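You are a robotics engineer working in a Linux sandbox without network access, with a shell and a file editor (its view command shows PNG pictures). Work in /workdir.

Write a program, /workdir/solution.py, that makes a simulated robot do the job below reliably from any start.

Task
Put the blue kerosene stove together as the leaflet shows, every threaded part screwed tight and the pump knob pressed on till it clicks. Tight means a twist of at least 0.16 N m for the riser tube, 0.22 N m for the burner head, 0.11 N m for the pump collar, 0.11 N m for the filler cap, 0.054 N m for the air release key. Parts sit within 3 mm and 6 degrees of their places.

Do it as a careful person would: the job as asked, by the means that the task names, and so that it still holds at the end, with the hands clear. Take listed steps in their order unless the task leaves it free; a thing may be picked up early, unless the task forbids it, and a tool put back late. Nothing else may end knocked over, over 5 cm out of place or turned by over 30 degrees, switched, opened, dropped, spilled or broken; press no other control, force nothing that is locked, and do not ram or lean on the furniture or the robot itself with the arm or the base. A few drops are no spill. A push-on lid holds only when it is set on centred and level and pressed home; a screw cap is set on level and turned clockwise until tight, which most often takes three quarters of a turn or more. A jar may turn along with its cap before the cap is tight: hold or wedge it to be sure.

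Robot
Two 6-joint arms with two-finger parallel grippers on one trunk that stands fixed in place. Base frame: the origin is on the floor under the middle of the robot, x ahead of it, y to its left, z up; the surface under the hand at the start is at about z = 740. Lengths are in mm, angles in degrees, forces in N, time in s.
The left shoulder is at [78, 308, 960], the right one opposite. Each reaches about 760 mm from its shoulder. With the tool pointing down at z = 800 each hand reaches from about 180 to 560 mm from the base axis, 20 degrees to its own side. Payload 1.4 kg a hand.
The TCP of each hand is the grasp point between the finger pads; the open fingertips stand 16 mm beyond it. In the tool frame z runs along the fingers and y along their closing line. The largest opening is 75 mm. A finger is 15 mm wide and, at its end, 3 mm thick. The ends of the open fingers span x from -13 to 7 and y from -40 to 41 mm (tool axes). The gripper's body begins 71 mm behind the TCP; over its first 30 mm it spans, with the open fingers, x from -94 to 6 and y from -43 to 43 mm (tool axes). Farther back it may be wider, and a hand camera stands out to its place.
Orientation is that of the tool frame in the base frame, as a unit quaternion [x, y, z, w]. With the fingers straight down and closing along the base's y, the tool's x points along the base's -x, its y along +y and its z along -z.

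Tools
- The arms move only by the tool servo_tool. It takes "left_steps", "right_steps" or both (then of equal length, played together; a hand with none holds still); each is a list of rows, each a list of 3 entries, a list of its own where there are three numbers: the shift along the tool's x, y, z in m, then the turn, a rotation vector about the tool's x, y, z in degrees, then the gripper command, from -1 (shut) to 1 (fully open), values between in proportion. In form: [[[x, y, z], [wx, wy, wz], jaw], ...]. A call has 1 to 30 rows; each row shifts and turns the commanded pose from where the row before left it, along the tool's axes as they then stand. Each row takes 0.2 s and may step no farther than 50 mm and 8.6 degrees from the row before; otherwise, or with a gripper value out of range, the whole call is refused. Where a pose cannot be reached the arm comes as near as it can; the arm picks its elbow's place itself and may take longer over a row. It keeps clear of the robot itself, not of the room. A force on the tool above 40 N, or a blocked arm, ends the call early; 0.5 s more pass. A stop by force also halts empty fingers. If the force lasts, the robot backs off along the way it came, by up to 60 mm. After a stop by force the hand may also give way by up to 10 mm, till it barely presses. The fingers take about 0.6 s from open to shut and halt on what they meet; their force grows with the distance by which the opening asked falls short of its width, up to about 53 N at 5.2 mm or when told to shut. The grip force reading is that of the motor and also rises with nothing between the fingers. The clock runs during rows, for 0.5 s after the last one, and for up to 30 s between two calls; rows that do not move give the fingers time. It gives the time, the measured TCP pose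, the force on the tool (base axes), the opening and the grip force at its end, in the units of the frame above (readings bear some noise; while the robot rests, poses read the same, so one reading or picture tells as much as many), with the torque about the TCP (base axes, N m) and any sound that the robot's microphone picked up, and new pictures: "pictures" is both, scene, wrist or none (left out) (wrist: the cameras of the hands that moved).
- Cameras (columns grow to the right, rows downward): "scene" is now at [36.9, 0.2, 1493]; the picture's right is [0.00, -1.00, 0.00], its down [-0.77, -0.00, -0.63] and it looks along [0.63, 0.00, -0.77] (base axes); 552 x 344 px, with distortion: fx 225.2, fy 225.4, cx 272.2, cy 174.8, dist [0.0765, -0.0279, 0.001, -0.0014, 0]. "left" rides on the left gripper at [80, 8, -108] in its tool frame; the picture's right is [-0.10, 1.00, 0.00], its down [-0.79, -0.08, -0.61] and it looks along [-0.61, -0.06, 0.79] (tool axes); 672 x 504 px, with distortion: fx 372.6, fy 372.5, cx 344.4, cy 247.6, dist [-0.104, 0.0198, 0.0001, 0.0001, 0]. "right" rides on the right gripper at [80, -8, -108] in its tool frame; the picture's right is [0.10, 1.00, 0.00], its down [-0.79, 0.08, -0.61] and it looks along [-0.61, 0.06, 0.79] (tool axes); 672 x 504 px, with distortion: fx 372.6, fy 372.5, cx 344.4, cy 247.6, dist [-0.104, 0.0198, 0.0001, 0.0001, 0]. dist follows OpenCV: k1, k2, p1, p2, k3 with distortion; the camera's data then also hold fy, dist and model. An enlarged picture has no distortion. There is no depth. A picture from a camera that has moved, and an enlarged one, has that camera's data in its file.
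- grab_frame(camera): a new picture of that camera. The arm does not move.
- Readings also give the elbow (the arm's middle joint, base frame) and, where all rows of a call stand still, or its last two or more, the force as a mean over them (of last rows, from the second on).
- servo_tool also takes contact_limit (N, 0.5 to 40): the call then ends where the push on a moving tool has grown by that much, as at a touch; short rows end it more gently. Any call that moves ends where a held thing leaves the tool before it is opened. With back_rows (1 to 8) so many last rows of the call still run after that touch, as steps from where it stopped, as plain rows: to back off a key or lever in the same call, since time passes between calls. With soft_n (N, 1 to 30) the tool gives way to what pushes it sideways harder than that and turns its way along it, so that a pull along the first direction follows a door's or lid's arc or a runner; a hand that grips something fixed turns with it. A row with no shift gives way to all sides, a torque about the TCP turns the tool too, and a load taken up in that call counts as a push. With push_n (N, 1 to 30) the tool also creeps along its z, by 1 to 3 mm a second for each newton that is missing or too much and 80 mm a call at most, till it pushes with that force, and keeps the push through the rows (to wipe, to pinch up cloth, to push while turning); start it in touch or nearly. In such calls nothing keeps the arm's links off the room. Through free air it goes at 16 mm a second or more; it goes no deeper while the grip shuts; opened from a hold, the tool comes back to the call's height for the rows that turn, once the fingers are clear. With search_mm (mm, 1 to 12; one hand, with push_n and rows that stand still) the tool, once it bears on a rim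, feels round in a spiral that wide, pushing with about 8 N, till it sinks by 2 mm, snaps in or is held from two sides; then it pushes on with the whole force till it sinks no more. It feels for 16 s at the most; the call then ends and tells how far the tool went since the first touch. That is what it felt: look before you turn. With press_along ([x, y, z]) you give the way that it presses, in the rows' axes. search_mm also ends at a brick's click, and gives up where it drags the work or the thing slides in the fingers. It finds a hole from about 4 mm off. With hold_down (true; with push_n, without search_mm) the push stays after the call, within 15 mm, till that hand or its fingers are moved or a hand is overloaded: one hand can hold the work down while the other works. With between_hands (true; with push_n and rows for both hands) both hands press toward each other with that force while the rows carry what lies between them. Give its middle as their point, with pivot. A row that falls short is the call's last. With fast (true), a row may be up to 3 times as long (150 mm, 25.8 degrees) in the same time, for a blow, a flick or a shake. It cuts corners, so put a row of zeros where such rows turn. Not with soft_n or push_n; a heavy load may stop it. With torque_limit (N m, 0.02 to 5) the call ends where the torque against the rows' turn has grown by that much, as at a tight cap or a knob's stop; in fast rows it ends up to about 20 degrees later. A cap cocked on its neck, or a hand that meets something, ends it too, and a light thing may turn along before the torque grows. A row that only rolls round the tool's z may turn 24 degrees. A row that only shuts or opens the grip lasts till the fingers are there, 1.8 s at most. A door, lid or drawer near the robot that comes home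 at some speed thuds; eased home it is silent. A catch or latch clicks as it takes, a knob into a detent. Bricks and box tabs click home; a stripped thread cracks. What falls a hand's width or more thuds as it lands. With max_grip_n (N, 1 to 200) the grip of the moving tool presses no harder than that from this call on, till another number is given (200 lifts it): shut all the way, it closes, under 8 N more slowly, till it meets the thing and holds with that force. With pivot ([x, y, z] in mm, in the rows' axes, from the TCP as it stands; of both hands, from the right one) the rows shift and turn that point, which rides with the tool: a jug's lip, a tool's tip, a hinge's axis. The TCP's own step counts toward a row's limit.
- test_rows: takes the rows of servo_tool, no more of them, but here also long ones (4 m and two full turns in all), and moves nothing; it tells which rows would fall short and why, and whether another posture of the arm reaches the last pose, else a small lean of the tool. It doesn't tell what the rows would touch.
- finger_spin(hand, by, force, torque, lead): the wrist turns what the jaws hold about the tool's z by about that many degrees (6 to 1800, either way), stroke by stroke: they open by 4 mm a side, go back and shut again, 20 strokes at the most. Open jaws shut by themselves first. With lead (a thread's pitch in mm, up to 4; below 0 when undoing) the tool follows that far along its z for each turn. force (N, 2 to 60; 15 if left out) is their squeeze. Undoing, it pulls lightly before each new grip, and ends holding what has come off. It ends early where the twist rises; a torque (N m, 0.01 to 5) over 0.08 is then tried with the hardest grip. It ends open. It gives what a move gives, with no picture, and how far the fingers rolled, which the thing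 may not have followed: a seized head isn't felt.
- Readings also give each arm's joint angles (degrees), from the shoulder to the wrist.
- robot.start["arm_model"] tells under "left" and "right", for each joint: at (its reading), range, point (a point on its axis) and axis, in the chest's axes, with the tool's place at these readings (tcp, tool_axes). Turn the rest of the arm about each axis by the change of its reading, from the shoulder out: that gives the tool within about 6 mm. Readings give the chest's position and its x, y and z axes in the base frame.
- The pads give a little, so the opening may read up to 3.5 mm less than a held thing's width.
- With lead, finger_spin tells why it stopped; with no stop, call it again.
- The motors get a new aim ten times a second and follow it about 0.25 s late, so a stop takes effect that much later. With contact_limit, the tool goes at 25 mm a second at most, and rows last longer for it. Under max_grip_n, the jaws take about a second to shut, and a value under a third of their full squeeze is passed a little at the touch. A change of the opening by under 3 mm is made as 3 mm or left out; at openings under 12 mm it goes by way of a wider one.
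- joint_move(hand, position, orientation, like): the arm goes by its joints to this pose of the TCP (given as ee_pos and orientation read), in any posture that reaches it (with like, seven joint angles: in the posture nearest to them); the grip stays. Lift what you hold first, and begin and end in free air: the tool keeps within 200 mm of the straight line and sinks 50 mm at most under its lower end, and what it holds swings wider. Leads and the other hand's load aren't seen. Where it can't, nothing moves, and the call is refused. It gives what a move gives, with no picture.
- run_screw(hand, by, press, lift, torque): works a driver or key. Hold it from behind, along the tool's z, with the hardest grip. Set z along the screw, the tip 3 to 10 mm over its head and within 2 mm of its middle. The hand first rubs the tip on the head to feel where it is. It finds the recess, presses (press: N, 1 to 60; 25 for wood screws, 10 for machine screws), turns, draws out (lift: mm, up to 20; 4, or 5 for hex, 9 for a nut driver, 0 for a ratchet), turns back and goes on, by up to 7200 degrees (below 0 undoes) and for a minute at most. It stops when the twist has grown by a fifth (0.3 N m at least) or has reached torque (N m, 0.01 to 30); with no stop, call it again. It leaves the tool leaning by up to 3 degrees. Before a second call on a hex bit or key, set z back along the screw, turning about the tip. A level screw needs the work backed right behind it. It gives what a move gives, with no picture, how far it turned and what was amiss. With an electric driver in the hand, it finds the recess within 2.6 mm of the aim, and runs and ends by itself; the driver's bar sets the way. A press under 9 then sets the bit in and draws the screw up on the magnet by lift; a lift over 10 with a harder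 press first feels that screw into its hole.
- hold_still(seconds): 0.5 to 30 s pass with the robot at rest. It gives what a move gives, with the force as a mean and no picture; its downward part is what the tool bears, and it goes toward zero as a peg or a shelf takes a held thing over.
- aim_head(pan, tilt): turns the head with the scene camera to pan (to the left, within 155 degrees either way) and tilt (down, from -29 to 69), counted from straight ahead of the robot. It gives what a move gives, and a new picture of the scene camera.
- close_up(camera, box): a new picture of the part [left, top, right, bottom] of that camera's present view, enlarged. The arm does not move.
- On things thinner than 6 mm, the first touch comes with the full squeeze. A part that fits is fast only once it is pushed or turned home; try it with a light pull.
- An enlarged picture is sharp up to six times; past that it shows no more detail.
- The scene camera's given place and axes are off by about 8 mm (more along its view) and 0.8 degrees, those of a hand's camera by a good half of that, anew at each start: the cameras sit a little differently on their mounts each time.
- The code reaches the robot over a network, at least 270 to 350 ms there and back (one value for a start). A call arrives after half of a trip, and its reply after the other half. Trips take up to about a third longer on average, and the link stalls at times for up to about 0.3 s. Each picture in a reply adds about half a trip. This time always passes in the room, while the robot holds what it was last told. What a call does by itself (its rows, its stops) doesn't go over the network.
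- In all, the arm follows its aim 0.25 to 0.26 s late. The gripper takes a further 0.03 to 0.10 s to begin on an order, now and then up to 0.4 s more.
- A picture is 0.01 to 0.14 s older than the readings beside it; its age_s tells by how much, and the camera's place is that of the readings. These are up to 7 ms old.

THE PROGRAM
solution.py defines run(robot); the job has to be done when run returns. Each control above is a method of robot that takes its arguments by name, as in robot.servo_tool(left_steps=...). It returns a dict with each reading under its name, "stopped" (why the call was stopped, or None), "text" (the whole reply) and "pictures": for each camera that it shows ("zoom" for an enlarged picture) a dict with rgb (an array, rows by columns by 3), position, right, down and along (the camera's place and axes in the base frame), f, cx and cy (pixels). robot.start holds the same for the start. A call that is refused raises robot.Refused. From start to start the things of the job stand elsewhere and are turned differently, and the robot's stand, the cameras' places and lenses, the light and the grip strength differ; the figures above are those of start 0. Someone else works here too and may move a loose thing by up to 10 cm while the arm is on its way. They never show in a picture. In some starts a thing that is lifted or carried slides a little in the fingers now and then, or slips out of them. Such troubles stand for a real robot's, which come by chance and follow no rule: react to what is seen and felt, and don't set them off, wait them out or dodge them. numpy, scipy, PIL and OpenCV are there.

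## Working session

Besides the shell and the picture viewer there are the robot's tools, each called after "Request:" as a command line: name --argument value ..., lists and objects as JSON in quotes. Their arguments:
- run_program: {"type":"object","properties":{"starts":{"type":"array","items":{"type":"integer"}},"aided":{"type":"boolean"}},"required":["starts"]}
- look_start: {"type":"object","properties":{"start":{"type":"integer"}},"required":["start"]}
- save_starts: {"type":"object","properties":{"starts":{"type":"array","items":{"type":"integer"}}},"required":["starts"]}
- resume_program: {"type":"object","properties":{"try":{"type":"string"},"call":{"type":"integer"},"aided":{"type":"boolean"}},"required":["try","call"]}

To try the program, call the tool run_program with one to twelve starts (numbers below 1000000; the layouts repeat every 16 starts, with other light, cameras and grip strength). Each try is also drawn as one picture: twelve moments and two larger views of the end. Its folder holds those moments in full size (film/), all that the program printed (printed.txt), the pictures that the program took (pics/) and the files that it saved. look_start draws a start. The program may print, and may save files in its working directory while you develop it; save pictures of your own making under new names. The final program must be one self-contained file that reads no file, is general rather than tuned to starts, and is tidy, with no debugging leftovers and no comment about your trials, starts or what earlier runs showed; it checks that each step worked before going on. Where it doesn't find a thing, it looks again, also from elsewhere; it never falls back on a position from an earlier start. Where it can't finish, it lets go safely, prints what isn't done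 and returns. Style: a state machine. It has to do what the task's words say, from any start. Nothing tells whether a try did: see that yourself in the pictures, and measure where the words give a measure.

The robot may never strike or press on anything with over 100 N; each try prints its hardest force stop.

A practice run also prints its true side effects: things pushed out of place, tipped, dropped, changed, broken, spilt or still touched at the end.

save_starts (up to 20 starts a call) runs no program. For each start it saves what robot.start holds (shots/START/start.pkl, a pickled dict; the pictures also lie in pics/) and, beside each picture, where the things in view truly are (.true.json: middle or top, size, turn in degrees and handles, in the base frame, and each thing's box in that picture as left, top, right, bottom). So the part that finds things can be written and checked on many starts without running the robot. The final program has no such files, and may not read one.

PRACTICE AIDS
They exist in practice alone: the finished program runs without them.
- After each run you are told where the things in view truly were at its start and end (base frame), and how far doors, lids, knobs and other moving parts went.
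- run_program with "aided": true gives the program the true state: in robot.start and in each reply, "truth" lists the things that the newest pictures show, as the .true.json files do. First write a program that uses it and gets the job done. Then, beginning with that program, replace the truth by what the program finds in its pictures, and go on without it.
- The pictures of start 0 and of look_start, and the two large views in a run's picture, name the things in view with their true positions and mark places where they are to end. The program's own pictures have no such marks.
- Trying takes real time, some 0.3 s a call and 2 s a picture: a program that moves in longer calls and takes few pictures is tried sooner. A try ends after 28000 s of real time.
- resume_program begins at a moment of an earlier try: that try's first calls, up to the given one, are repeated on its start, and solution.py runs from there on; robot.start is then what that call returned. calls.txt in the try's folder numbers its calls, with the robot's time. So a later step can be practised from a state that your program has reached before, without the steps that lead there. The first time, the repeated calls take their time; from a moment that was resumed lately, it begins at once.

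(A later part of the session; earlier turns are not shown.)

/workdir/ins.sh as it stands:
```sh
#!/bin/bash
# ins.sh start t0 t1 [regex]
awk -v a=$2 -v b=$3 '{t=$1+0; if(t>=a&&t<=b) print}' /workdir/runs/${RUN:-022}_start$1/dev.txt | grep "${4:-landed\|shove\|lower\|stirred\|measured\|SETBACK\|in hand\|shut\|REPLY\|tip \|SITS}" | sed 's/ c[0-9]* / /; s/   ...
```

```bash
cd /workdir; cat devlog.py; cat tp.py; cat /tmp/t5.py; cat calls.py
```

```text
import pickle, os, cv2, time
import re
KNOWN=re.compile(r'(text|time_s|(left|right)(_ee_pos|_orientation|_wrist_|_grip_|_joint angles|_elbow|_mean force| joints allow)|chest |head pan|truth|arm_model|pictures|real|taken|hardest press|stops so far|[0-9.]+ times;)')
class Cut(BaseException): pass
class Log:
    say=None; limit=1200
    """wraps robot; appends (name,args,reply without rgb) to log.pkl; own copies of the pictures in p/"""
    def __init__(s,robot):
        s._r=robot; s.start=robot.start; s.Refused=robot.Refused; s._f=open('log.pkl','ab'); s._n=0; s.calls=0; s.last=dict(robot.start)
        os.makedirs('p',exist_ok=True); s._rec('start',{},robot.start)
    def _rec(s,name,k,r):
        d={a:b for a,b in r.items() if a!='pictures'}; d['pictures']={}
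        for c,p in (r.get('pictures') or {}).items():
            s._n+=1; p['n']=s._n
            p['file']=os.path.abspath(f'p/{s._n:03d}_{k.get("camera",c)[0]}{"z" if c=="zoom" else ""}.png')
            cv2.imwrite(p['file'],p['rgb'][:,:,::-1],[cv2.IMWRITE_PNG_COMPRESSION,1])
            d['pictures'][c]={a:b for a,b in p.items() if a!='rgb'}
        d['call']=s.calls
        pickle.dump((name,k,d),s._f); s._f.flush()
    def note(s,tag,**k):
        pickle.dump(('note:'+tag,k,{'call':s.calls}),s._f); s._f.flush()
    def __getattr__(s,name):
        f=getattr(s._r,name)
        def g(**k):
            s.calls+=1
            if s.last.get('time_s',0)>s.limit or s.calls>1500: raise Cut()
            t=time.time(); r=f(**k); r['real']=time.time()-t; s._rec(name,k,r); s.last.update({a:b for a,b in r.items() if a in('time_s','truth')})
            odd={a:b for a,b in r.items() if not KNOWN.match(a) and b is not None}
            if odd and s.say: s.say('REPLY',name,odd)
            return r
        return g
def rundir(run):
    import glob
    return glob.glob(f'/workdir/runs/{int(run):03d}_*')[0]
def load(run):
    import glob, json
    d=rundir(run); out=[]
    with open(d+'/log.pkl','rb') as f:
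        while True:
            try: e=pickle.load(f)
            except EOFError: break
            for c,p in e[2].get('pictures',{}).items():
                if 'file' not in p:
                    for j in glob.glob(f'{d}/pics/*_{c}.json'):
                        m=json.load(open(j))
                        if m['position']==list(p['position']) and m['cx']==p['cx'] and m['cy']==p['cy']: p['file']=j[:-4]+'png'
            out.append(e)
    return out
def rgb(p):
    if 'rgb' not in p: p['rgb']=cv2.imread(p['file'])[:,:,::-1].copy()
    return p
import sys; sys.path[:0]=['/workdir','/workdir/src']
from l_job import *
import pickle,json,glob,time
KINDS={k.name:k for k in list(globals().values()) if isinstance(k,Kind) and not k.angle}
class R: pass
def world(n):
    r=R(); r.start=pickle.load(open(f'/workdir/shots/{n}/start.pkl','rb'))
    tr={}
    for f in glob.glob(f'/workdir/shots/{n}/pics/*.true.json'):
        for t in json.load(open(f))['things']: tr[t['name']]=t
    b=Bench(r); L=Hand(r,'left',b); Rr=Hand(r,'right',b)
    t=tr['stove tank']; b.tank=Tank(b.belief,standing([*(vec(*t['centre'])-68.3*toward(t['yaw']))[:2],t['yaw']]))
    t=tr['stove leg rack']; b.rack=Thing(RACK,flat_pose(vec(*t['centre'][:2],740)-12.4*toward(t['yaw']+90),t['yaw']))
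    for p in b.parts:
        if p.kind.name in tr: t=tr[p.kind.name]; p.set(flat_pose((*t['centre'][:2],740),t['yaw']))
    b.parts+=[Thing(LEG,l,b.rack) for l in RACK_LEGS]+[Thing(PLUNGER,RACK_PLUNGER,b.rack)]
    return b,L,Rr
if __name__=='__main__':
  for n in range(16):
    b,L,Rr=world(n); t=time.time(); D={p:drawback(p,L,SEATS[5]) for p in WORK_PLACES}; t1=time.time()-t; p=haul_plan(b,L,Rr,D)
    if not p: print(n,'NONE',b.tank.place,b.rack.place); continue
    h,way=p; e=h.at(1)
    print(n,len(b.parts),b.tank.place[:2],e[:2,3],round(yaw_of(e)),h.bow,round(h.gap_to(b.rack)),[p.kind.name[-6:] for p in way],[(round(yaw_of(g@pose(rotation=TOOL_DOWN))),round(180-lean_of(g))) for g in h.grips.values()],round(t1,1),round(time.time()-t,1),list(D.values()))
import sys; sys.path.insert(0,'/workdir')
from tp import *
import devtap; from devtap import fmt; devtap.DEV.say=lambda *a:None
def mk(n,place=WORK_PLACES[0]):
  b,L,R=world(n)
  job=Job.__new__(Job); job.bench=b; job.left,job.right=job.hands=[L,R]; job.fitted=[]
  b.tank=Thing(TANK,standing(place)); return job,b,L,R
if __name__=='__main__':
 for n in range(16):
  job,b,L,R=mk(n); out=[]
  for s in SEATS:
    for p in job.parts_for(s):
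      if p.carrier is None and p.kind is not RING:
        t=time.time()
        if gap_between(np.r_[p.place,p.kind.radius][None],b.tank.posts)<20: continue
        if not grasp_for_seat(job.hands,p,s):
          pl=relay_plan(job.hands,p,job.fitter_of(p),NO_POSTS)
          h=nearest_first(job.hands,p.place)[0]
          out.append(f"{p.kind.name[-6:]} r{norm((p.place-h.base)[:2]):.0f} "+(f"{pl[0].hand.side[0]}{pl[0].pitch}" if pl else 'NONE rake '+str(bool(rake_plan(h,p))))+f' {time.time()-t:.1f}s')
  print(n,' | '.join(out),flush=True)
import sys; sys.path[:0]=['/workdir','/workdir/src','/tmp']
from dv2 import *
from devtap import fmt
run,t0,t1=sys.argv[1],float(sys.argv[2]),float(sys.argv[3]); side=sys.argv[4] if len(sys.argv)>4 else 'right'
for n,k,r in loadd(run):
    if 'time_s' in r and t0<=r['time_s']<=t1 and side+'_ee_pos' in r:
        sg=SIDES[side]; a=np.array(r[side+'_joint angles'])[[0,1,3,4,5,6]]-vec(0,0,0,0,90,0); a*=vec(-sg,1,1,1,sg,-sg)
        rows=k.get(side+'_steps',[])
        print(r['time_s'],n[:6],len(rows),'J',fmt(a.round()).replace('.0',''),'P',fmt(np.array(r[side+'_ee_pos'])),'F',fmt(np.array(r[side+'_wrist_force']).round()).replace('.0',''),'w',r[side+'_grip_width'],(r.get('stopped') or '')[:90],r.get('heard') or '', 'step',round(sum(norm(x[0]) for x in rows)*1000),round(sum(norm(x[1]) for x in rows)))
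```

```bash
cd /workdir; grep -h "put \|RESULT\|recognise" runs/023_start{415,431,406}/dev.txt | sed 's/ c[0-9]* p[0-9]*//; s/  */ /g; s/\.0 / /g' | grep -v recognise | cut -c1-150
```

```text
73s put riser tube 0 [316.9 -302.3 740.0] (T [284.4 -295.0] .00 57 5 0)
178s put outer burner cap 0 [483.8 -182.1 740.0] (T [229.8 159.1] .00 28 -20 0)
178s RESULT outer burner cap 0 ((T [229.8 159.1] .00 28 -20 0))
223s put pump knob 0 [409.4 -554.7 740.0] (T [603.5 69.8] .00 22 -69 0)
223s RESULT pump knob 0 ((T [603.5 69.8] .00 22 -69 0))
278s put burner head 2 [339.6 -450.5 740.0] (T [492.4 1.4] .00 46 -50 0)
278s RESULT burner head 0 ((T [492.4 1.4] .00 46 -50 0))
307s RESULT air release key 0 ((T [507.8 163.7] -4 27 68 63))
364s put pump knob 3 [424 -554.7 740.0] (T [600.9 76.0] .00 22 -88 0)
364s RESULT pump knob 0 ((T [600.9 76.0] .00 22 -88 0))
391s RESULT inner burner cap 0 ((T [324.4 178.6] -4 26 .00 90))
425s RESULT priming cup 0 ((T [397.6 122.3] .00 13 80 0))
487s put filler cap 154 [380 436.7 740.0] (T [-394.1 81.5] -9 32 11 152)
515s put filler cap 64 [380.4 436.7 740.0] (T [-365.6 74.4] -9 32 -169 152)
540s put filler cap 154 [363 418.7 740.0] (T [-380.6 60.5] -9 32 -64 152)
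572s put filler cap 70 [412.3 421.7 740.0] (T [-407.8 115.5] -10 33 -116 152)
598s put filler cap 154 [408 448.7 740.0] (T [-408.3 108.5] -10 33 -40 152)
600s RESULT filler cap 0 ((T [-408.3 108.5] -10 33 -40 152))
741s RESULT riser tube 90 ((T [475.6 104.8] -6 32 -23 90))
796s put outer burner cap 6 [486.9 -162.7 740.0] (T [206.8 160.7] .00 28 -43 0)
800s RESULT outer burner cap 0 ((T [206.8 160.7] .00 28 -43 0))
832s RESULT pump collar 0 ((T [295.8 128.4] .00 15 -98 0))
855s put burner head 0 [323.7 -483.4 740.0] (T [526 -20.0] .00 46 -26 0)
858s RESULT burner head 0 ((T [526 -20.0] .00 46 -26 0))
926s RESULT air release key 113 ((T [507.8 163.7] -4 27 68 63))
951s put pump knob 0 [408.8 -554.4 740.0] (T [600.9 61.0] .00 22 -83 0)
955s RESULT pump knob 0 ((T [600.9 61.0] .00 22 -83 0))
1012s put inner burner cap 90 [348.8 -299.1 740.0] (T [349.5 21.4] -4 26 -103 90)
1015s RESULT inner burner cap 0 ((T [349.5 21.4] -4 26 -103 90))
1047s RESULT priming cup 0 ((T [399.2 201.4] .00 13 .00 0))
1084s RESULT filler cap 0 ((T [-414.7 88.9] .00 24 144 0))
1190s RESULT riser tube 90 ((T [475.9 108.8] -6 32 -25 90))
1222s RESULT outer burner cap 0 ((T [214.4 211.3] .00 28 -131 0))
1250s RESULT pump collar 0 ((T [310.3 91.3] .00 15 -20 180))
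101s put riser tube 0 [318.3 -286.7 740.0] (T [269.6 -291.7] .00 57 -55 0)
221s put outer burner cap 0 [484.9 -166.4 740.0] (T [213.1 164.3] .00 28 -20 0)
221s RESULT outer burner cap 0 ((T [213.1 164.3] .00 28 -20 0))
266s put pump knob 0 [424.7 -556.1 740.0] (T [602.5 83.9] .00 22 -71 0)
266s RESULT pump knob 0 ((T [602.5 83.9] .00 22 -71 0))
297s RESULT inner burner cap 0 ((T [300.5 210.3] .00 18 122 0))
330s RESULT priming cup 0 ((T [347.3 133.9] .00 13 -65 0))
389s put filler cap 6 [348.1 405 740.0] (T [-369.6 45.7] .00 24 153 0)
392s RESULT filler cap 0 ((T [-369.6 45.7] .00 24 153 0))
420s put riser tube 0 [353.1 -284.9 740.0] (T [325.6 24.1] .00 57 -54 0)
422s RESULT riser tube 0 ((T [325.6 24.1] .00 57 -54 0))
454s RESULT outer burner cap 0 ((T [213.3 209.4] .00 28 -119 0))
483s RESULT pump collar 0 ((T [425 112.4] .00 15 -70 180))
578s put burner head 2 [340 -450.5 740.0] -
578s RESULT burner head 0 -
666s put air release key 29 [463.9 -470.1 740.0] (T [524 94.4] -5 17 -175 111)
699s put air release key 113 [269.2 -560.6 740.0] (T [597.3 -76.1] -5 17 -142 111)
760s RESULT air release key 113 ((T [574.5 -29.4] -5 17 144 111))
819s put pump knob 3 [473.8 -495.4 740.0] (T [539.7 132.4] .00 22 -55 0)
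819s RESULT pump knob 0 ((T [539.7 132.4] .00 22 -55 0))
850s RESULT inner burner cap 0 ((T [239.6 113.3] -2 24 15 90))
881s RESULT priming cup 0 ((T [349.3 176.8] .00 13 41 0))
947s put filler cap 64 [369.3 438.2 740.0] (T [-358.6 74.0] -10 33 54 152)
979s put filler cap 70 [350.7 400.5 740.0] (T [-357.1 51.8] -9 41 -66 101)
1007s put filler cap 90 [348.8 406.7 740.0] (T [-363.5 46.2] -9 41 87 101)
1036s put filler cap 6 [352.5 404.8 740.0] (T [-359.7 44.0] .00 24 63 0)
1036s RESULT filler cap 0 ((T [-359.7 44.0] .00 24 63 0))
1180s RESULT riser tube 90 ((T [319.6 109.7] -6 32 2 90))
1235s put outer burner cap 6 [327.1 -316.2 740.0] (T [355.6 -6.1] .00 28 25 0)
1235s RESULT outer burner cap 0 ((T [355.6 -6.1] .00 28 25 0))
1291s put pump collar 90 [423.3 -403.3 740.0] (T [444.1 99.0] -4 36 -102 90)
105s put burner head 2 [487.8 -316.7 740.0] (T [467.8 -20.5] .00 46 -147 0)
105s RESULT burner head 0 ((T [467.8 -20.5] .00 46 -147 0))
168s put air release key 29 [402.1 -396.3 740.0] (T [565.5 -94.1] .00 22 -90 0)
172s RESULT air release key 0 ((T [565.5 -94.1] .00 22 -90 0))
196s put pump knob 0 [469.5 -483.3 740.0] (T [638.3 -14.6] .00 22 -53 0)
252s put pump knob 6 [474.4 -479.2 740.0] (T [634.9 -11.0] .00 22 141 0)
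256s RESULT pump knob 0 ((T [634.9 -11.0] .00 22 141 0))
295s RESULT inner burner cap 0 ((T [128.1 -117.6] .00 18 -37 0))
342s RESULT priming cup 0 ((T [169.6 -177.0] .00 13 -41 0))
404s put filler cap 90 [407.9 479.7 740.0] (T [-309 -209.5] -9 41 -63 101)
432s put filler cap 6 [415.4 483.8 740.0] (T [-305 -209.1] .00 24 -19 180)
432s RESULT filler cap 0 ((T [-305 -209.1] .00 24 -19 180))
489s put riser tube 0 [305.5 -119.2 740.0] (T [301 -221.3] .00 57 18 0)
489s RESULT riser tube 0 ((T [301 -221.3] .00 57 18 0))
516s put outer burner cap 0 [361.7 -284.8 740.0] (T [458.9 -145.5] .00 28 -24 0)
542s put outer burner cap 0 [336.6 -271 740.0] (T [448.7 -177.0] .00 28 -143 0)
544s RESULT outer burner cap 0 ((T [448.7 -177.0] .00 28 -143 0))
574s RESULT pump collar 0 ((T [352.1 -104.2] .00 15 5 0))
629s put burner head 2 [505.5 -312.1 740.0] (T [469.3 -.13] .00 46 21 0)
629s RESULT burner head 0 ((T [469.3 -.13] .00 46 21 0))
691s put air release key 29 [382.7 -418.2 740.0] (T [581.7 -103.2] .00 22 74 0)
694s RESULT air release key 0 ((T [581.7 -103.2] .00 22 74 0))
771s put pump knob 3 [487.7 -452.2 740.0] (T [605.6 -2.5] -8 32 -70 49)
771s RESULT pump knob 0 ((T [605.6 -2.5] -8 32 -70 49))
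810s RESULT inner burner cap 0 ((T [74.4 -197.7] -2 25 155 90))
853s RESULT priming cup 0 ((T [215.4 -164.3] .00 13 63 0))
935s put filler cap 64 [431.1 461.9 740.0] (T [-322 -194.0] -9 32 1 152)
963s put filler cap 154 [423.9 495.5 740.0] (T [-324.3 -191.3] -9 32 -125 152)
992s put filler cap 70 [424.7 495.9 740.0] (T [-303.3 -173.6] -9 32 86 152)
1018s put filler cap 154 [439.2 480.6 740.0] (T [-312.4 -173.7] -9 32 23 152)
1020s RESULT filler cap 0 ((T [-312.4 -173.7] -9 32 23 152))
1054s put riser tube 0 [305.5 -148.4 740.0] (T [332.1 -220.5] .00 57 98 0)
1056s RESULT riser tube 0 ((T [332.1 -220.5] .00 57 98 0))
1109s put outer burner cap 6 [379.1 -300.2 740.0] (T [469.5 -125.0] .00 28 -11 0)
1114s RESULT outer burner cap 0 ((T [469.5 -125.0] .00 28 -11 0))
1144s RESULT pump collar 0 ((T [313.7 -78.7] .00 15 -79 0))
```

```bash
cd /workdir; python3 tl.py '023_start4[01]0'; grep -n "out of reach" runs/023_start400/dev.txt | head -3; grep "recognise leg\|recognise pump" runs/023_start4[01]0/dev.txt | sed 's/  */ /g' | cut -c1-330
```

```text
400 117tank[318.5 41.0] | 117 144MB 138[leg has slipped in fingers] put:leg0 t | 201 145MB 223[leg has slipped in fingers] " 259[have missed leg] t 343[leg is out of reach] " 349[leg is out of reach] " 354[leg is out of reach] " 358[leg is out of reach] SKIP leg t 420 

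410 129tank[318.9 40.6] | 129 116MB 153[pump plunger has slipped in finger] | 159 120MB 176[pump plunger has slipped in finger] | 191 116MB STOP STOP t | 273 124MB STOP 287[leg has slipped in fingers] t 351[leg has slipped in fingers] <thud> 371[leg has slipped in fingers] 386[have missed leg] 411[leg is not where it seemed to be] " | 464 116MB STOP 478[leg has slipped in fingers] | 484 120MB tt | 546 124MB put:leg90 | 578 116MB ttttttt 731[leg does not go in] ttt 792[leg does not slide down] tttttt | 909 124MB | 914 116MB t 953 

161:343s c179 p43 SETBACK Trouble('the leg is out of reach')
166:347s c181 p43 SETBACK Trouble('the leg is out of reach')
171:349s c183 p43 SETBACK Trouble('the leg is out of reach')
runs/023_start400/dev.txt:151s c76 p27 recognise leg 0 ((0 -102 .90 .63 39)) (T [-212.7 -12.0] .00 154.0 -11.0 0)
runs/023_start400/dev.txt:286s c149 p38 recognise leg 90 ((90 10 .74 .68 21) (90 -170 .75 .64 20) (90 -170 .73 .81 25) (90 10 .73 .81 25)) (T [-317.7 155.0] -1.0 50.0 99.0 95)
runs/023_start410/dev.txt:191s c96 p29 recognise pump plunger 93 ((0 0 .91 .21 -19) (93 152 .92 .66 23)) (T [-181.3 14.1] -8.0 19.0 -34.0 93)
runs/023_start410/dev.txt:464s c224 p48 recognise leg 90 ((90 57 .88 .66 21) (90 -124 .73 .55 11) (90 -124 .79 .60 14) (90 57 .77 .60 15)) (T [-367.0 159.0] -1.0 22.0 -126.0 95)
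runs/023_start410/dev.txt:578s c285 p57 recognise leg 90 ((90 140 .96 .59 30) (90 140 .83 .50 16) (90 -40 .81 .46 10) (90 -40 .80 .46 10)) (T [-552.6 -1.5] .00 8.0 -42.0 90)
```

```bash
cd /workdir; sed -n 125,175p runs/023_start400/dev.txt | grep -v REPLY | sed 's/  */ /g' | cut -c1-200; ls runs/023_start400/p | sed -n 36,46p; cat mont.py | head -20
```

```text
286s c149 p38 STATE resume
286s c149 p38 STATE fetch
286s c149 p38 ===== leg 145MB
294s c151 p39 sight rack 9.0 [-.94 .67 .39 .04 .38 -.23] .95 208
294s c151 p39 before left leg 0 -75.5 [-.35 .76 .00 .00 .00 -.38]
298s c153 p39 place_at ([-1.3 .91 -1.4])
300s c154 p39 shut 36.3 [-1.5 .69 -.95] (T [-365.7 92.0] 9.0 164.0 -80.0 2)
302s c155 p39 STATE insert
302s c155 p39 tip 9 0 [-.27 .96 .00] [-45.0 26.0 83.9 64.5 -5.6 76.7] (0 0)
308s c158 p41 in hand [5.6 .98 -3.6 -.31 .57 -.05] .96 .72 509
308s c158 p41 sight tank 5 [3.6 -.11 -.60 .14 -.62 -.07] .95 741
308s c158 p41 measured [-22.5 20.4 49.3] 8.0 36.0 (T [2.3 30.0] 56.0 213.0 60.0 7)
308s c158 p41 try 0
314s c160 p41 wrist [-.29 .27] 10.5
316s c161 p41 wrist [.02 .24] 11.2
318s c162 p41 wrist [-.06 .23] 11.4
320s c163 p41 wrist [-.20 .17] 11.2
322s c165 p41 land .75 .27
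324s c166 p41 land -.11 .25
324s c166 p41 landed [-.23 -3.0 32.0] 8.7 36.0 (T [25.3 51.0] 39.0 196.0 60.0 8)
325s c167 p41 shove .48 .75 .24 -.15 (T [25.3 51.0] 39.0 196.0 60.0 8)
327s c168 p41 shove .96 6.2 -1.8 -.71 (T [21.3 51.0] 38.0 195.0 60.0 8)
329s c169 p41 shove 1.5 7.4 -1.4 -.84 (T [21.3 51.0] 38.0 195.0 60.0 8)
331s c170 p41 shove 2.1 8.3 -1.4 -1.1 (T [21.3 51.0] 38.0 195.0 60.0 8)
333s c171 p41 settled [.78 2.7 30.2] 7.8 36.0 (T [22.3 52.0] 37.0 194.0 60.0 8)
335s c172 p41 upright [.21 .61 19.2] .91 36.0 (T [31.3 56.0] 30.0 184.0 60.0 1)
335s c172 p41 VERDICT leg True (T [31.3 56.0] 30.0 184.0 60.0 1) [38.8 67.2 9.4]
337s c173 p41 lower 10 1.5 [.54 -.67 6.8] .49 36.0 (T [31.3 56.0] 17.0 172.0 60.0 0)
338s c174 p41 lower 0 1.5 [.43 -.40 -.90] .50 36.0 (T [31.3 56.0] 10.0 164.0 60.0 0)
338s c174 p41 STATE release
343s c177 p41 STATE check
343s c179 p43 sight tank 5 [.64 -.18 -.40 .26 -.42 -.32] .97 912
343s c179 p43 SITS leg [-.61 .91 -.55 .95 -.46 -.67] .97 248 (T [31.3 54.0] 9.0 164.0 60.0 1)
343s c179 p43 STATE tick_off
343s c179 p43 STATE fetch
343s c179 p43 ===== leg 145MB
343s c179 p43 SETBACK Trouble('the leg is out of reach')
343s c179 p43 STATE recover
347s c181 p43 STATE resume
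347s c181 p43 STATE fetch
347s c181 p43 ===== leg 145MB
347s c181 p43 SETBACK Trouble('the leg is out of reach')
347s c181 p43 STATE recover
349s c183 p43 STATE resume
349s c183 p43 STATE fetch
349s c183 p43 ===== leg 145MB
349s c183 p43 SETBACK Trouble('the leg is out of reach')
349s c183 p43 STATE recover
351s c185 p43 STATE resume
351s c185 p43 STATE fetch
351s c185 p43 ===== leg 145MB
036_l.png
037_l.png
038_lz.png
039_l.png
040_l.png
041_lz.png
042_l.png
043_lz.png
044_l.png
045_l.png
046_lz.png
import sys, cv2, numpy as np
def mont(files,out,cols=2,scale=1.0,label=True):
    ims=[cv2.imread(f) if isinstance(f,str) else f for f in files]
    ims=[cv2.resize(i,None,fx=scale,fy=scale,interpolation=cv2.INTER_CUBIC if scale>1 else cv2.INTER_AREA) if scale!=1 else i.copy() for i in ims]
    h=max(i.shape[0] for i in ims); w=max(i.shape[1] for i in ims)
    rows=(len(ims)+cols-1)//cols
    M=np.zeros((rows*h,cols*w,3),np.uint8)
    for k,i in enumerate(ims):
        if label and isinstance(files[k],str): cv2.putText(i,files[k].split('/')[-1][:-4],(2,12),0,0.4,(0,255,255),1)
        M[k//cols*h:k//cols*h+i.shape[0],k%cols*w:k%cols*w+i.shape[1]]=i
    cv2.imwrite(out,M)
if __name__=='__main__':
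    mont(sys.argv[4:],sys.argv[1],int(sys.argv[2]),float(sys.argv[3]))
```

```bash
cd /workdir; python3 mont.py v/a.png 2 0.8 runs/023_start400/p/037_l.png runs/023_start400/p/039_l.png
```

```text
(no output)
```

View /workdir/v/a.png

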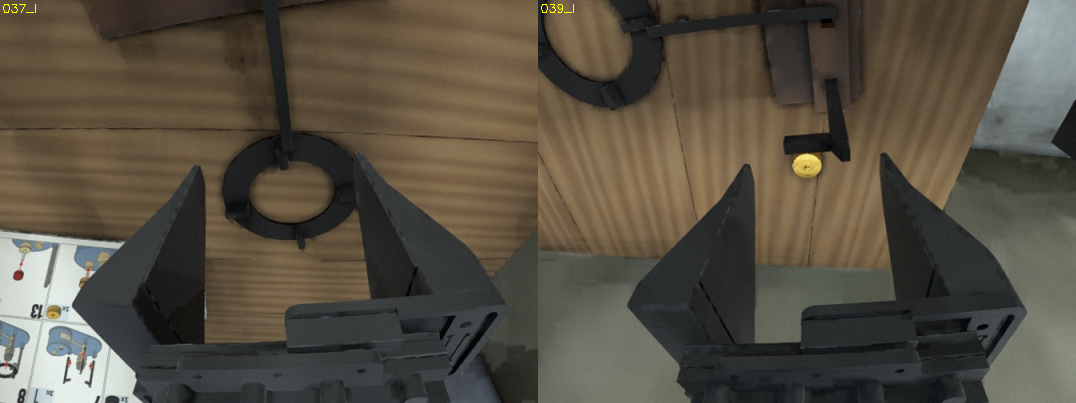

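```bash
cd /workdir; RUN=023 W=120 ./ins.sh 410 578 905 'stood\|land\|shove\|settled\|upright\|measured\|SETB\|tip \|in hand\|try' | grep -v "wrist" | head -120
```

```text
612s p58 stood [2.4 .63 2.1 -.06 .33 .18] (T [-517 123.8] -1 154 -88 3)
614s p58 tip 9 0 [-.72 .69 0] [-29.4 8.9 105.9 59 0 -30.5] (0 0)
619s p60 in hand [-6.2 6 1.2 -2.4 -.41 -2.2] .97 .73 339
619s p60 measured [4.9 -15.2 48.7] 7.3 36.7 (T [-53.1 -4.7] 60 216 -177 7)
619s p60 try 0
629s p60 land .30 .33
629s p60 landed [2.1 -.41 32.3] 8.9 36.7 (T [-71.3 -8.7] 43 200 -179 8)
631s p60 shove .48 7.7 1.6 -1.4 (T [-74.6 -13.5] 42 199 -179 7)
633s p60 shove .96 16.4 3.4 -1.7 (T [-78.9 -19.3] 42 198 -179 6)
633s p60 try 1
644s p60 land 0 .36
644s p60 landed [1.6 -1.8 31.8] 9 36.7 (T [-70.3 -8.8] 42 200 -179 8)
646s p60 shove .48 4.9 1.1 -.76 (T [-72.5 -11.6] 42 199 -179 8)
648s p60 shove .96 10 1.8 -1.2 (T [-74.7 -14.5] 42 199 -179 7)
650s p60 shove 1.5 23.9 2.3 -2.8 (T [-82.1 -22.2] 40 197 -179 5)
650s p60 try 2
661s p60 land -.03 .32
661s p60 landed [3.2 -.54 32.4] 9.1 36.7 (T [-71.2 -6.7] 43 200 -179 9)
663s p60 shove .48 5.8 1.2 -.81 (T [-73.4 -10.6] 42 200 -179 8)
665s p60 shove .96 13.4 3.2 -2 (T [-76.7 -15.4] 41 198 -179 7)
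668s p62 in hand [-7.1 5 1.3 -2 -.80 -2.1] .97 .73 339
668s p62 measured [1.7 -17.6 49.3] 10 36.7 (T [-55.3 -8.5] 60 218 -179 9)
668s p62 try 3
679s p62 land 0 .34
679s p62 landed [2.2 -1.8 32.3] 9 36.7 (T [-69.3 -8.8] 44 201 -179 8)
680s p62 shove .48 9.3 1.8 -1.2 (T [-73.7 -14.6] 43 200 -179 7)
682s p62 shove .96 15.3 .97 -2.6 (T [-77.8 -17.4] 41 198 -179 6)
682s p62 try 4
694s p62 land .26 .21
694s p62 landed [2.3 -4.7 32.9] 9 36.7 (T [-66.3 -8.0] 44 202 -179 9)
696s p62 shove .48 6.4 .41 -1.4 (T [-70.5 -10.8] 43 200 -179 7)
697s p62 shove .96 13.7 .53 -2 (T [-73.7 -15.6] 43 199 -179 6)
697s p62 try 5
709s p62 land .28 .30
709s p62 landed [4.3 -1.00 32.4] 9.1 36.7 (T [-70.2 -6.8] 43 200 -179 9)
710s p62 shove .48 5.7 1.3 -2.1 (T [-72.4 -9.6] 42 199 -179 8)
712s p62 shove .96 7.4 .56 -2.2 (T [-72.5 -10.6] 42 199 -179 8)
714s p62 shove 1.5 24.1 -.58 -4.2 (T [-82.9 -19.1] 40 196 -179 5)
714s p62 try 6
726s p62 land .09 .37
726s p62 landed [1.2 -1.6 32.1] 8.9 36.7 (T [-69.3 -8.8] 43 201 -179 9)
728s p62 shove .48 7.3 .31 -.62 (T [-73.6 -12.6] 43 200 -179 8)
730s p62 shove .96 15.7 .09 -1.8 (T [-77.8 -17.4] 42 199 -179 6)
731s p62 SETBACK Trouble('the leg does not go in')
731s p62 tip 9 0 [-.72 .69 0] [-28.9 7.4 107.5 58.4 -2.3 -27.9] (0 0)
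733s p64 in hand [-1.4 -.55 .68 .25 -.42 -.32] .97 .73 340
733s p64 measured [.54 -18.1 52.5] 9.3 36.7 (T [-54.4 -10.6] 64 221 -179 9)
733s p64 try 0
744s p64 land 1.2 .34
745s p64 land .67 .44
746s p64 land .57 .53
748s p64 land 1.6 .78
748s p64 landed [.62 -1.3 29.9] 8.4 36.7 (T [-70.5 -10.8] 42 199 -180 8)
749s p64 shove .48 3.1 .07 -.28 (T [-70.5 -10.8] 42 199 -180 8)
751s p64 shove .96 15.6 -.94 -2.5 (T [-78.9 -18.3] 40 196 -180 6)
751s p64 try 1
758s p64 land .01 .41
758s p64 landed [1.7 -2.6 32.0] 8.6 36.7 (T [-68.4 -8.9] 44 201 -180 9)
760s p64 shove .48 8.8 1.6 -1.3 (T [-72.7 -14.6] 43 200 -180 7)
762s p64 shove .96 16.5 .62 -1.7 (T [-77.9 -18.4] 43 199 -180 6)
762s p64 try 2
775s p64 land .03 .18
775s p64 landed [.96 .20 32.9] 8.4 36.7 (T [-71.4 -9.7] 45 202 -180 8)
777s p64 shove .48 7 .30 -2.7 (T [-75.6 -12.5] 43 199 -180 7)
780s p64 settled [-4.8 4.5 29.1] 6.9 36.7 (T [-75.6 -13.5] 42 198 -180 7)
782s p64 upright [-4.4 4.6 28.3] .35 36.7 (T [-69.2 -6.8] 42 196 -180 0)
792s p64 SETBACK Trouble('the leg does not slide down')
792s p64 tip 9 0 [-.72 .69 0] [-29 7.7 107 59 -2.3 -27.6] (0 0)
794s p66 in hand [2.2 -1.5 -1.1 .58 1.3 1.5] .96 .73 339
794s p66 measured [.11 -24.5 58.3] 9.7 36.4 (T [-49.4 -10.9] 70 227 178 9)
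794s p66 try 0
805s p66 land .05 .43
805s p66 landed [.94 -2 31.7] 8.5 36.4 (T [-69.4 -9.8] 44 201 -180 8)
807s p66 shove .48 6.8 -1.00 -2 (T [-73.6 -13.6] 42 198 -180 7)
809s p66 shove .96 14.8 -.27 -3.2 (T [-76.8 -17.4] 41 197 -180 6)
809s p66 try 1
818s p66 land .71 .35
819s p66 land .29 .40
819s p66 landed [1.7 -2.3 31.8] 8.7 36.4 (T [-68.4 -9.9] 44 201 -180 8)
821s p66 shove .48 7 1.2 -1.2 (T [-71.6 -13.7] 43 200 -180 7)
823s p66 shove .96 16.7 1.8 -4.1 (T [-76.9 -19.4] 40 196 -180 6)
823s p66 try 2
834s p66 land .27 .41
834s p66 landed [2.2 -.95 31.7] 8.4 36.4 (T [-70.3 -7.8] 44 201 -180 8)
836s p66 shove .48 8.6 -.23 -1.9 (T [-74.6 -12.5] 42 199 -180 7)
838s p66 shove .96 17.5 .29 -3.3 (T [-78.8 -17.3] 41 197 -180 5)
841s p68 in hand [2 -1.5 -1.2 .61 1.2 1.4] .96 .74 339
841s p68 measured [-1.3 -18.9 50.6] 8.8 36.4 (T [-53.5 -11.6] 62 219 -180 8)
841s p68 try 3
854s p68 land 1.6 .23
855s p68 land .67 .33
856s p68 land 1.7 .59
857s p68 land .97 .74
857s p68 landed [1.2 -1.5 30.2] 8.6 36.4 (T [-69.5 -10.8] 42 199 -180 8)
859s p68 shove .48 .52 .13 -.13 (T [-69.5 -10.8] 42 199 -180 8)
861s p68 shove .96 2 .13 -.20 (T [-69.5 -10.8] 42 199 -180 8)
863s p68 shove 1.5 6.4 .60 -.46 (T [-71.6 -12.7] 42 199 -180 8)
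865s p68 shove 2.1 30.1 1.1 -2.6 (T [-85.3 -27.0] 40 196 -180 4)
865s p68 try 4
874s p68 land 1.9 .26
875s p68 land .08 .27
875s p68 landed [2 -3.6 32.4] 8.7 36.4 (T [-67.4 -8.9] 44 202 -180 9)
877s p68 shove .48 8.1 1.7 -.86 (T [-71.6 -13.7] 44 201 -180 8)
879s p68 shove .96 15.1 .58 -1.9 (T [-75.8 -17.5] 43 200 -180 7)
879s p68 try 5
886s p68 land .52 -.01
888s p68 land 3.8 .56
889s p68 land -.03 .56
889s p68 landed [3.6 -.05 30.9] 8.5 36.4 (T [-71.2 -6.7] 43 200 179 9)
890s p68 shove .48 4.2 .50 -1.1 (T [-73.4 -9.6] 42 198 179 8)
892s p68 shove .96 6 .18 -1.6 (T [-73.4 -9.6] 41 198 179 8)
894s p68 shove 1.5 6.9 .30 -1.5 (T [-73.4 -9.6] 41 198 179 8)
896s p68 shove 2.1 7.6 .12 -1.5 (T [-73.4 -9.6] 41 198 179 8)
898s p68 settled [-.36 3.6 28.9] 7.6 36.4 (T [-73.4 -9.6] 41 198 179 8)
900s p68 upright [-.65 1.6 19.4] .24 36.4 (T [-65 -2.0] 32 187 -180 1)
```

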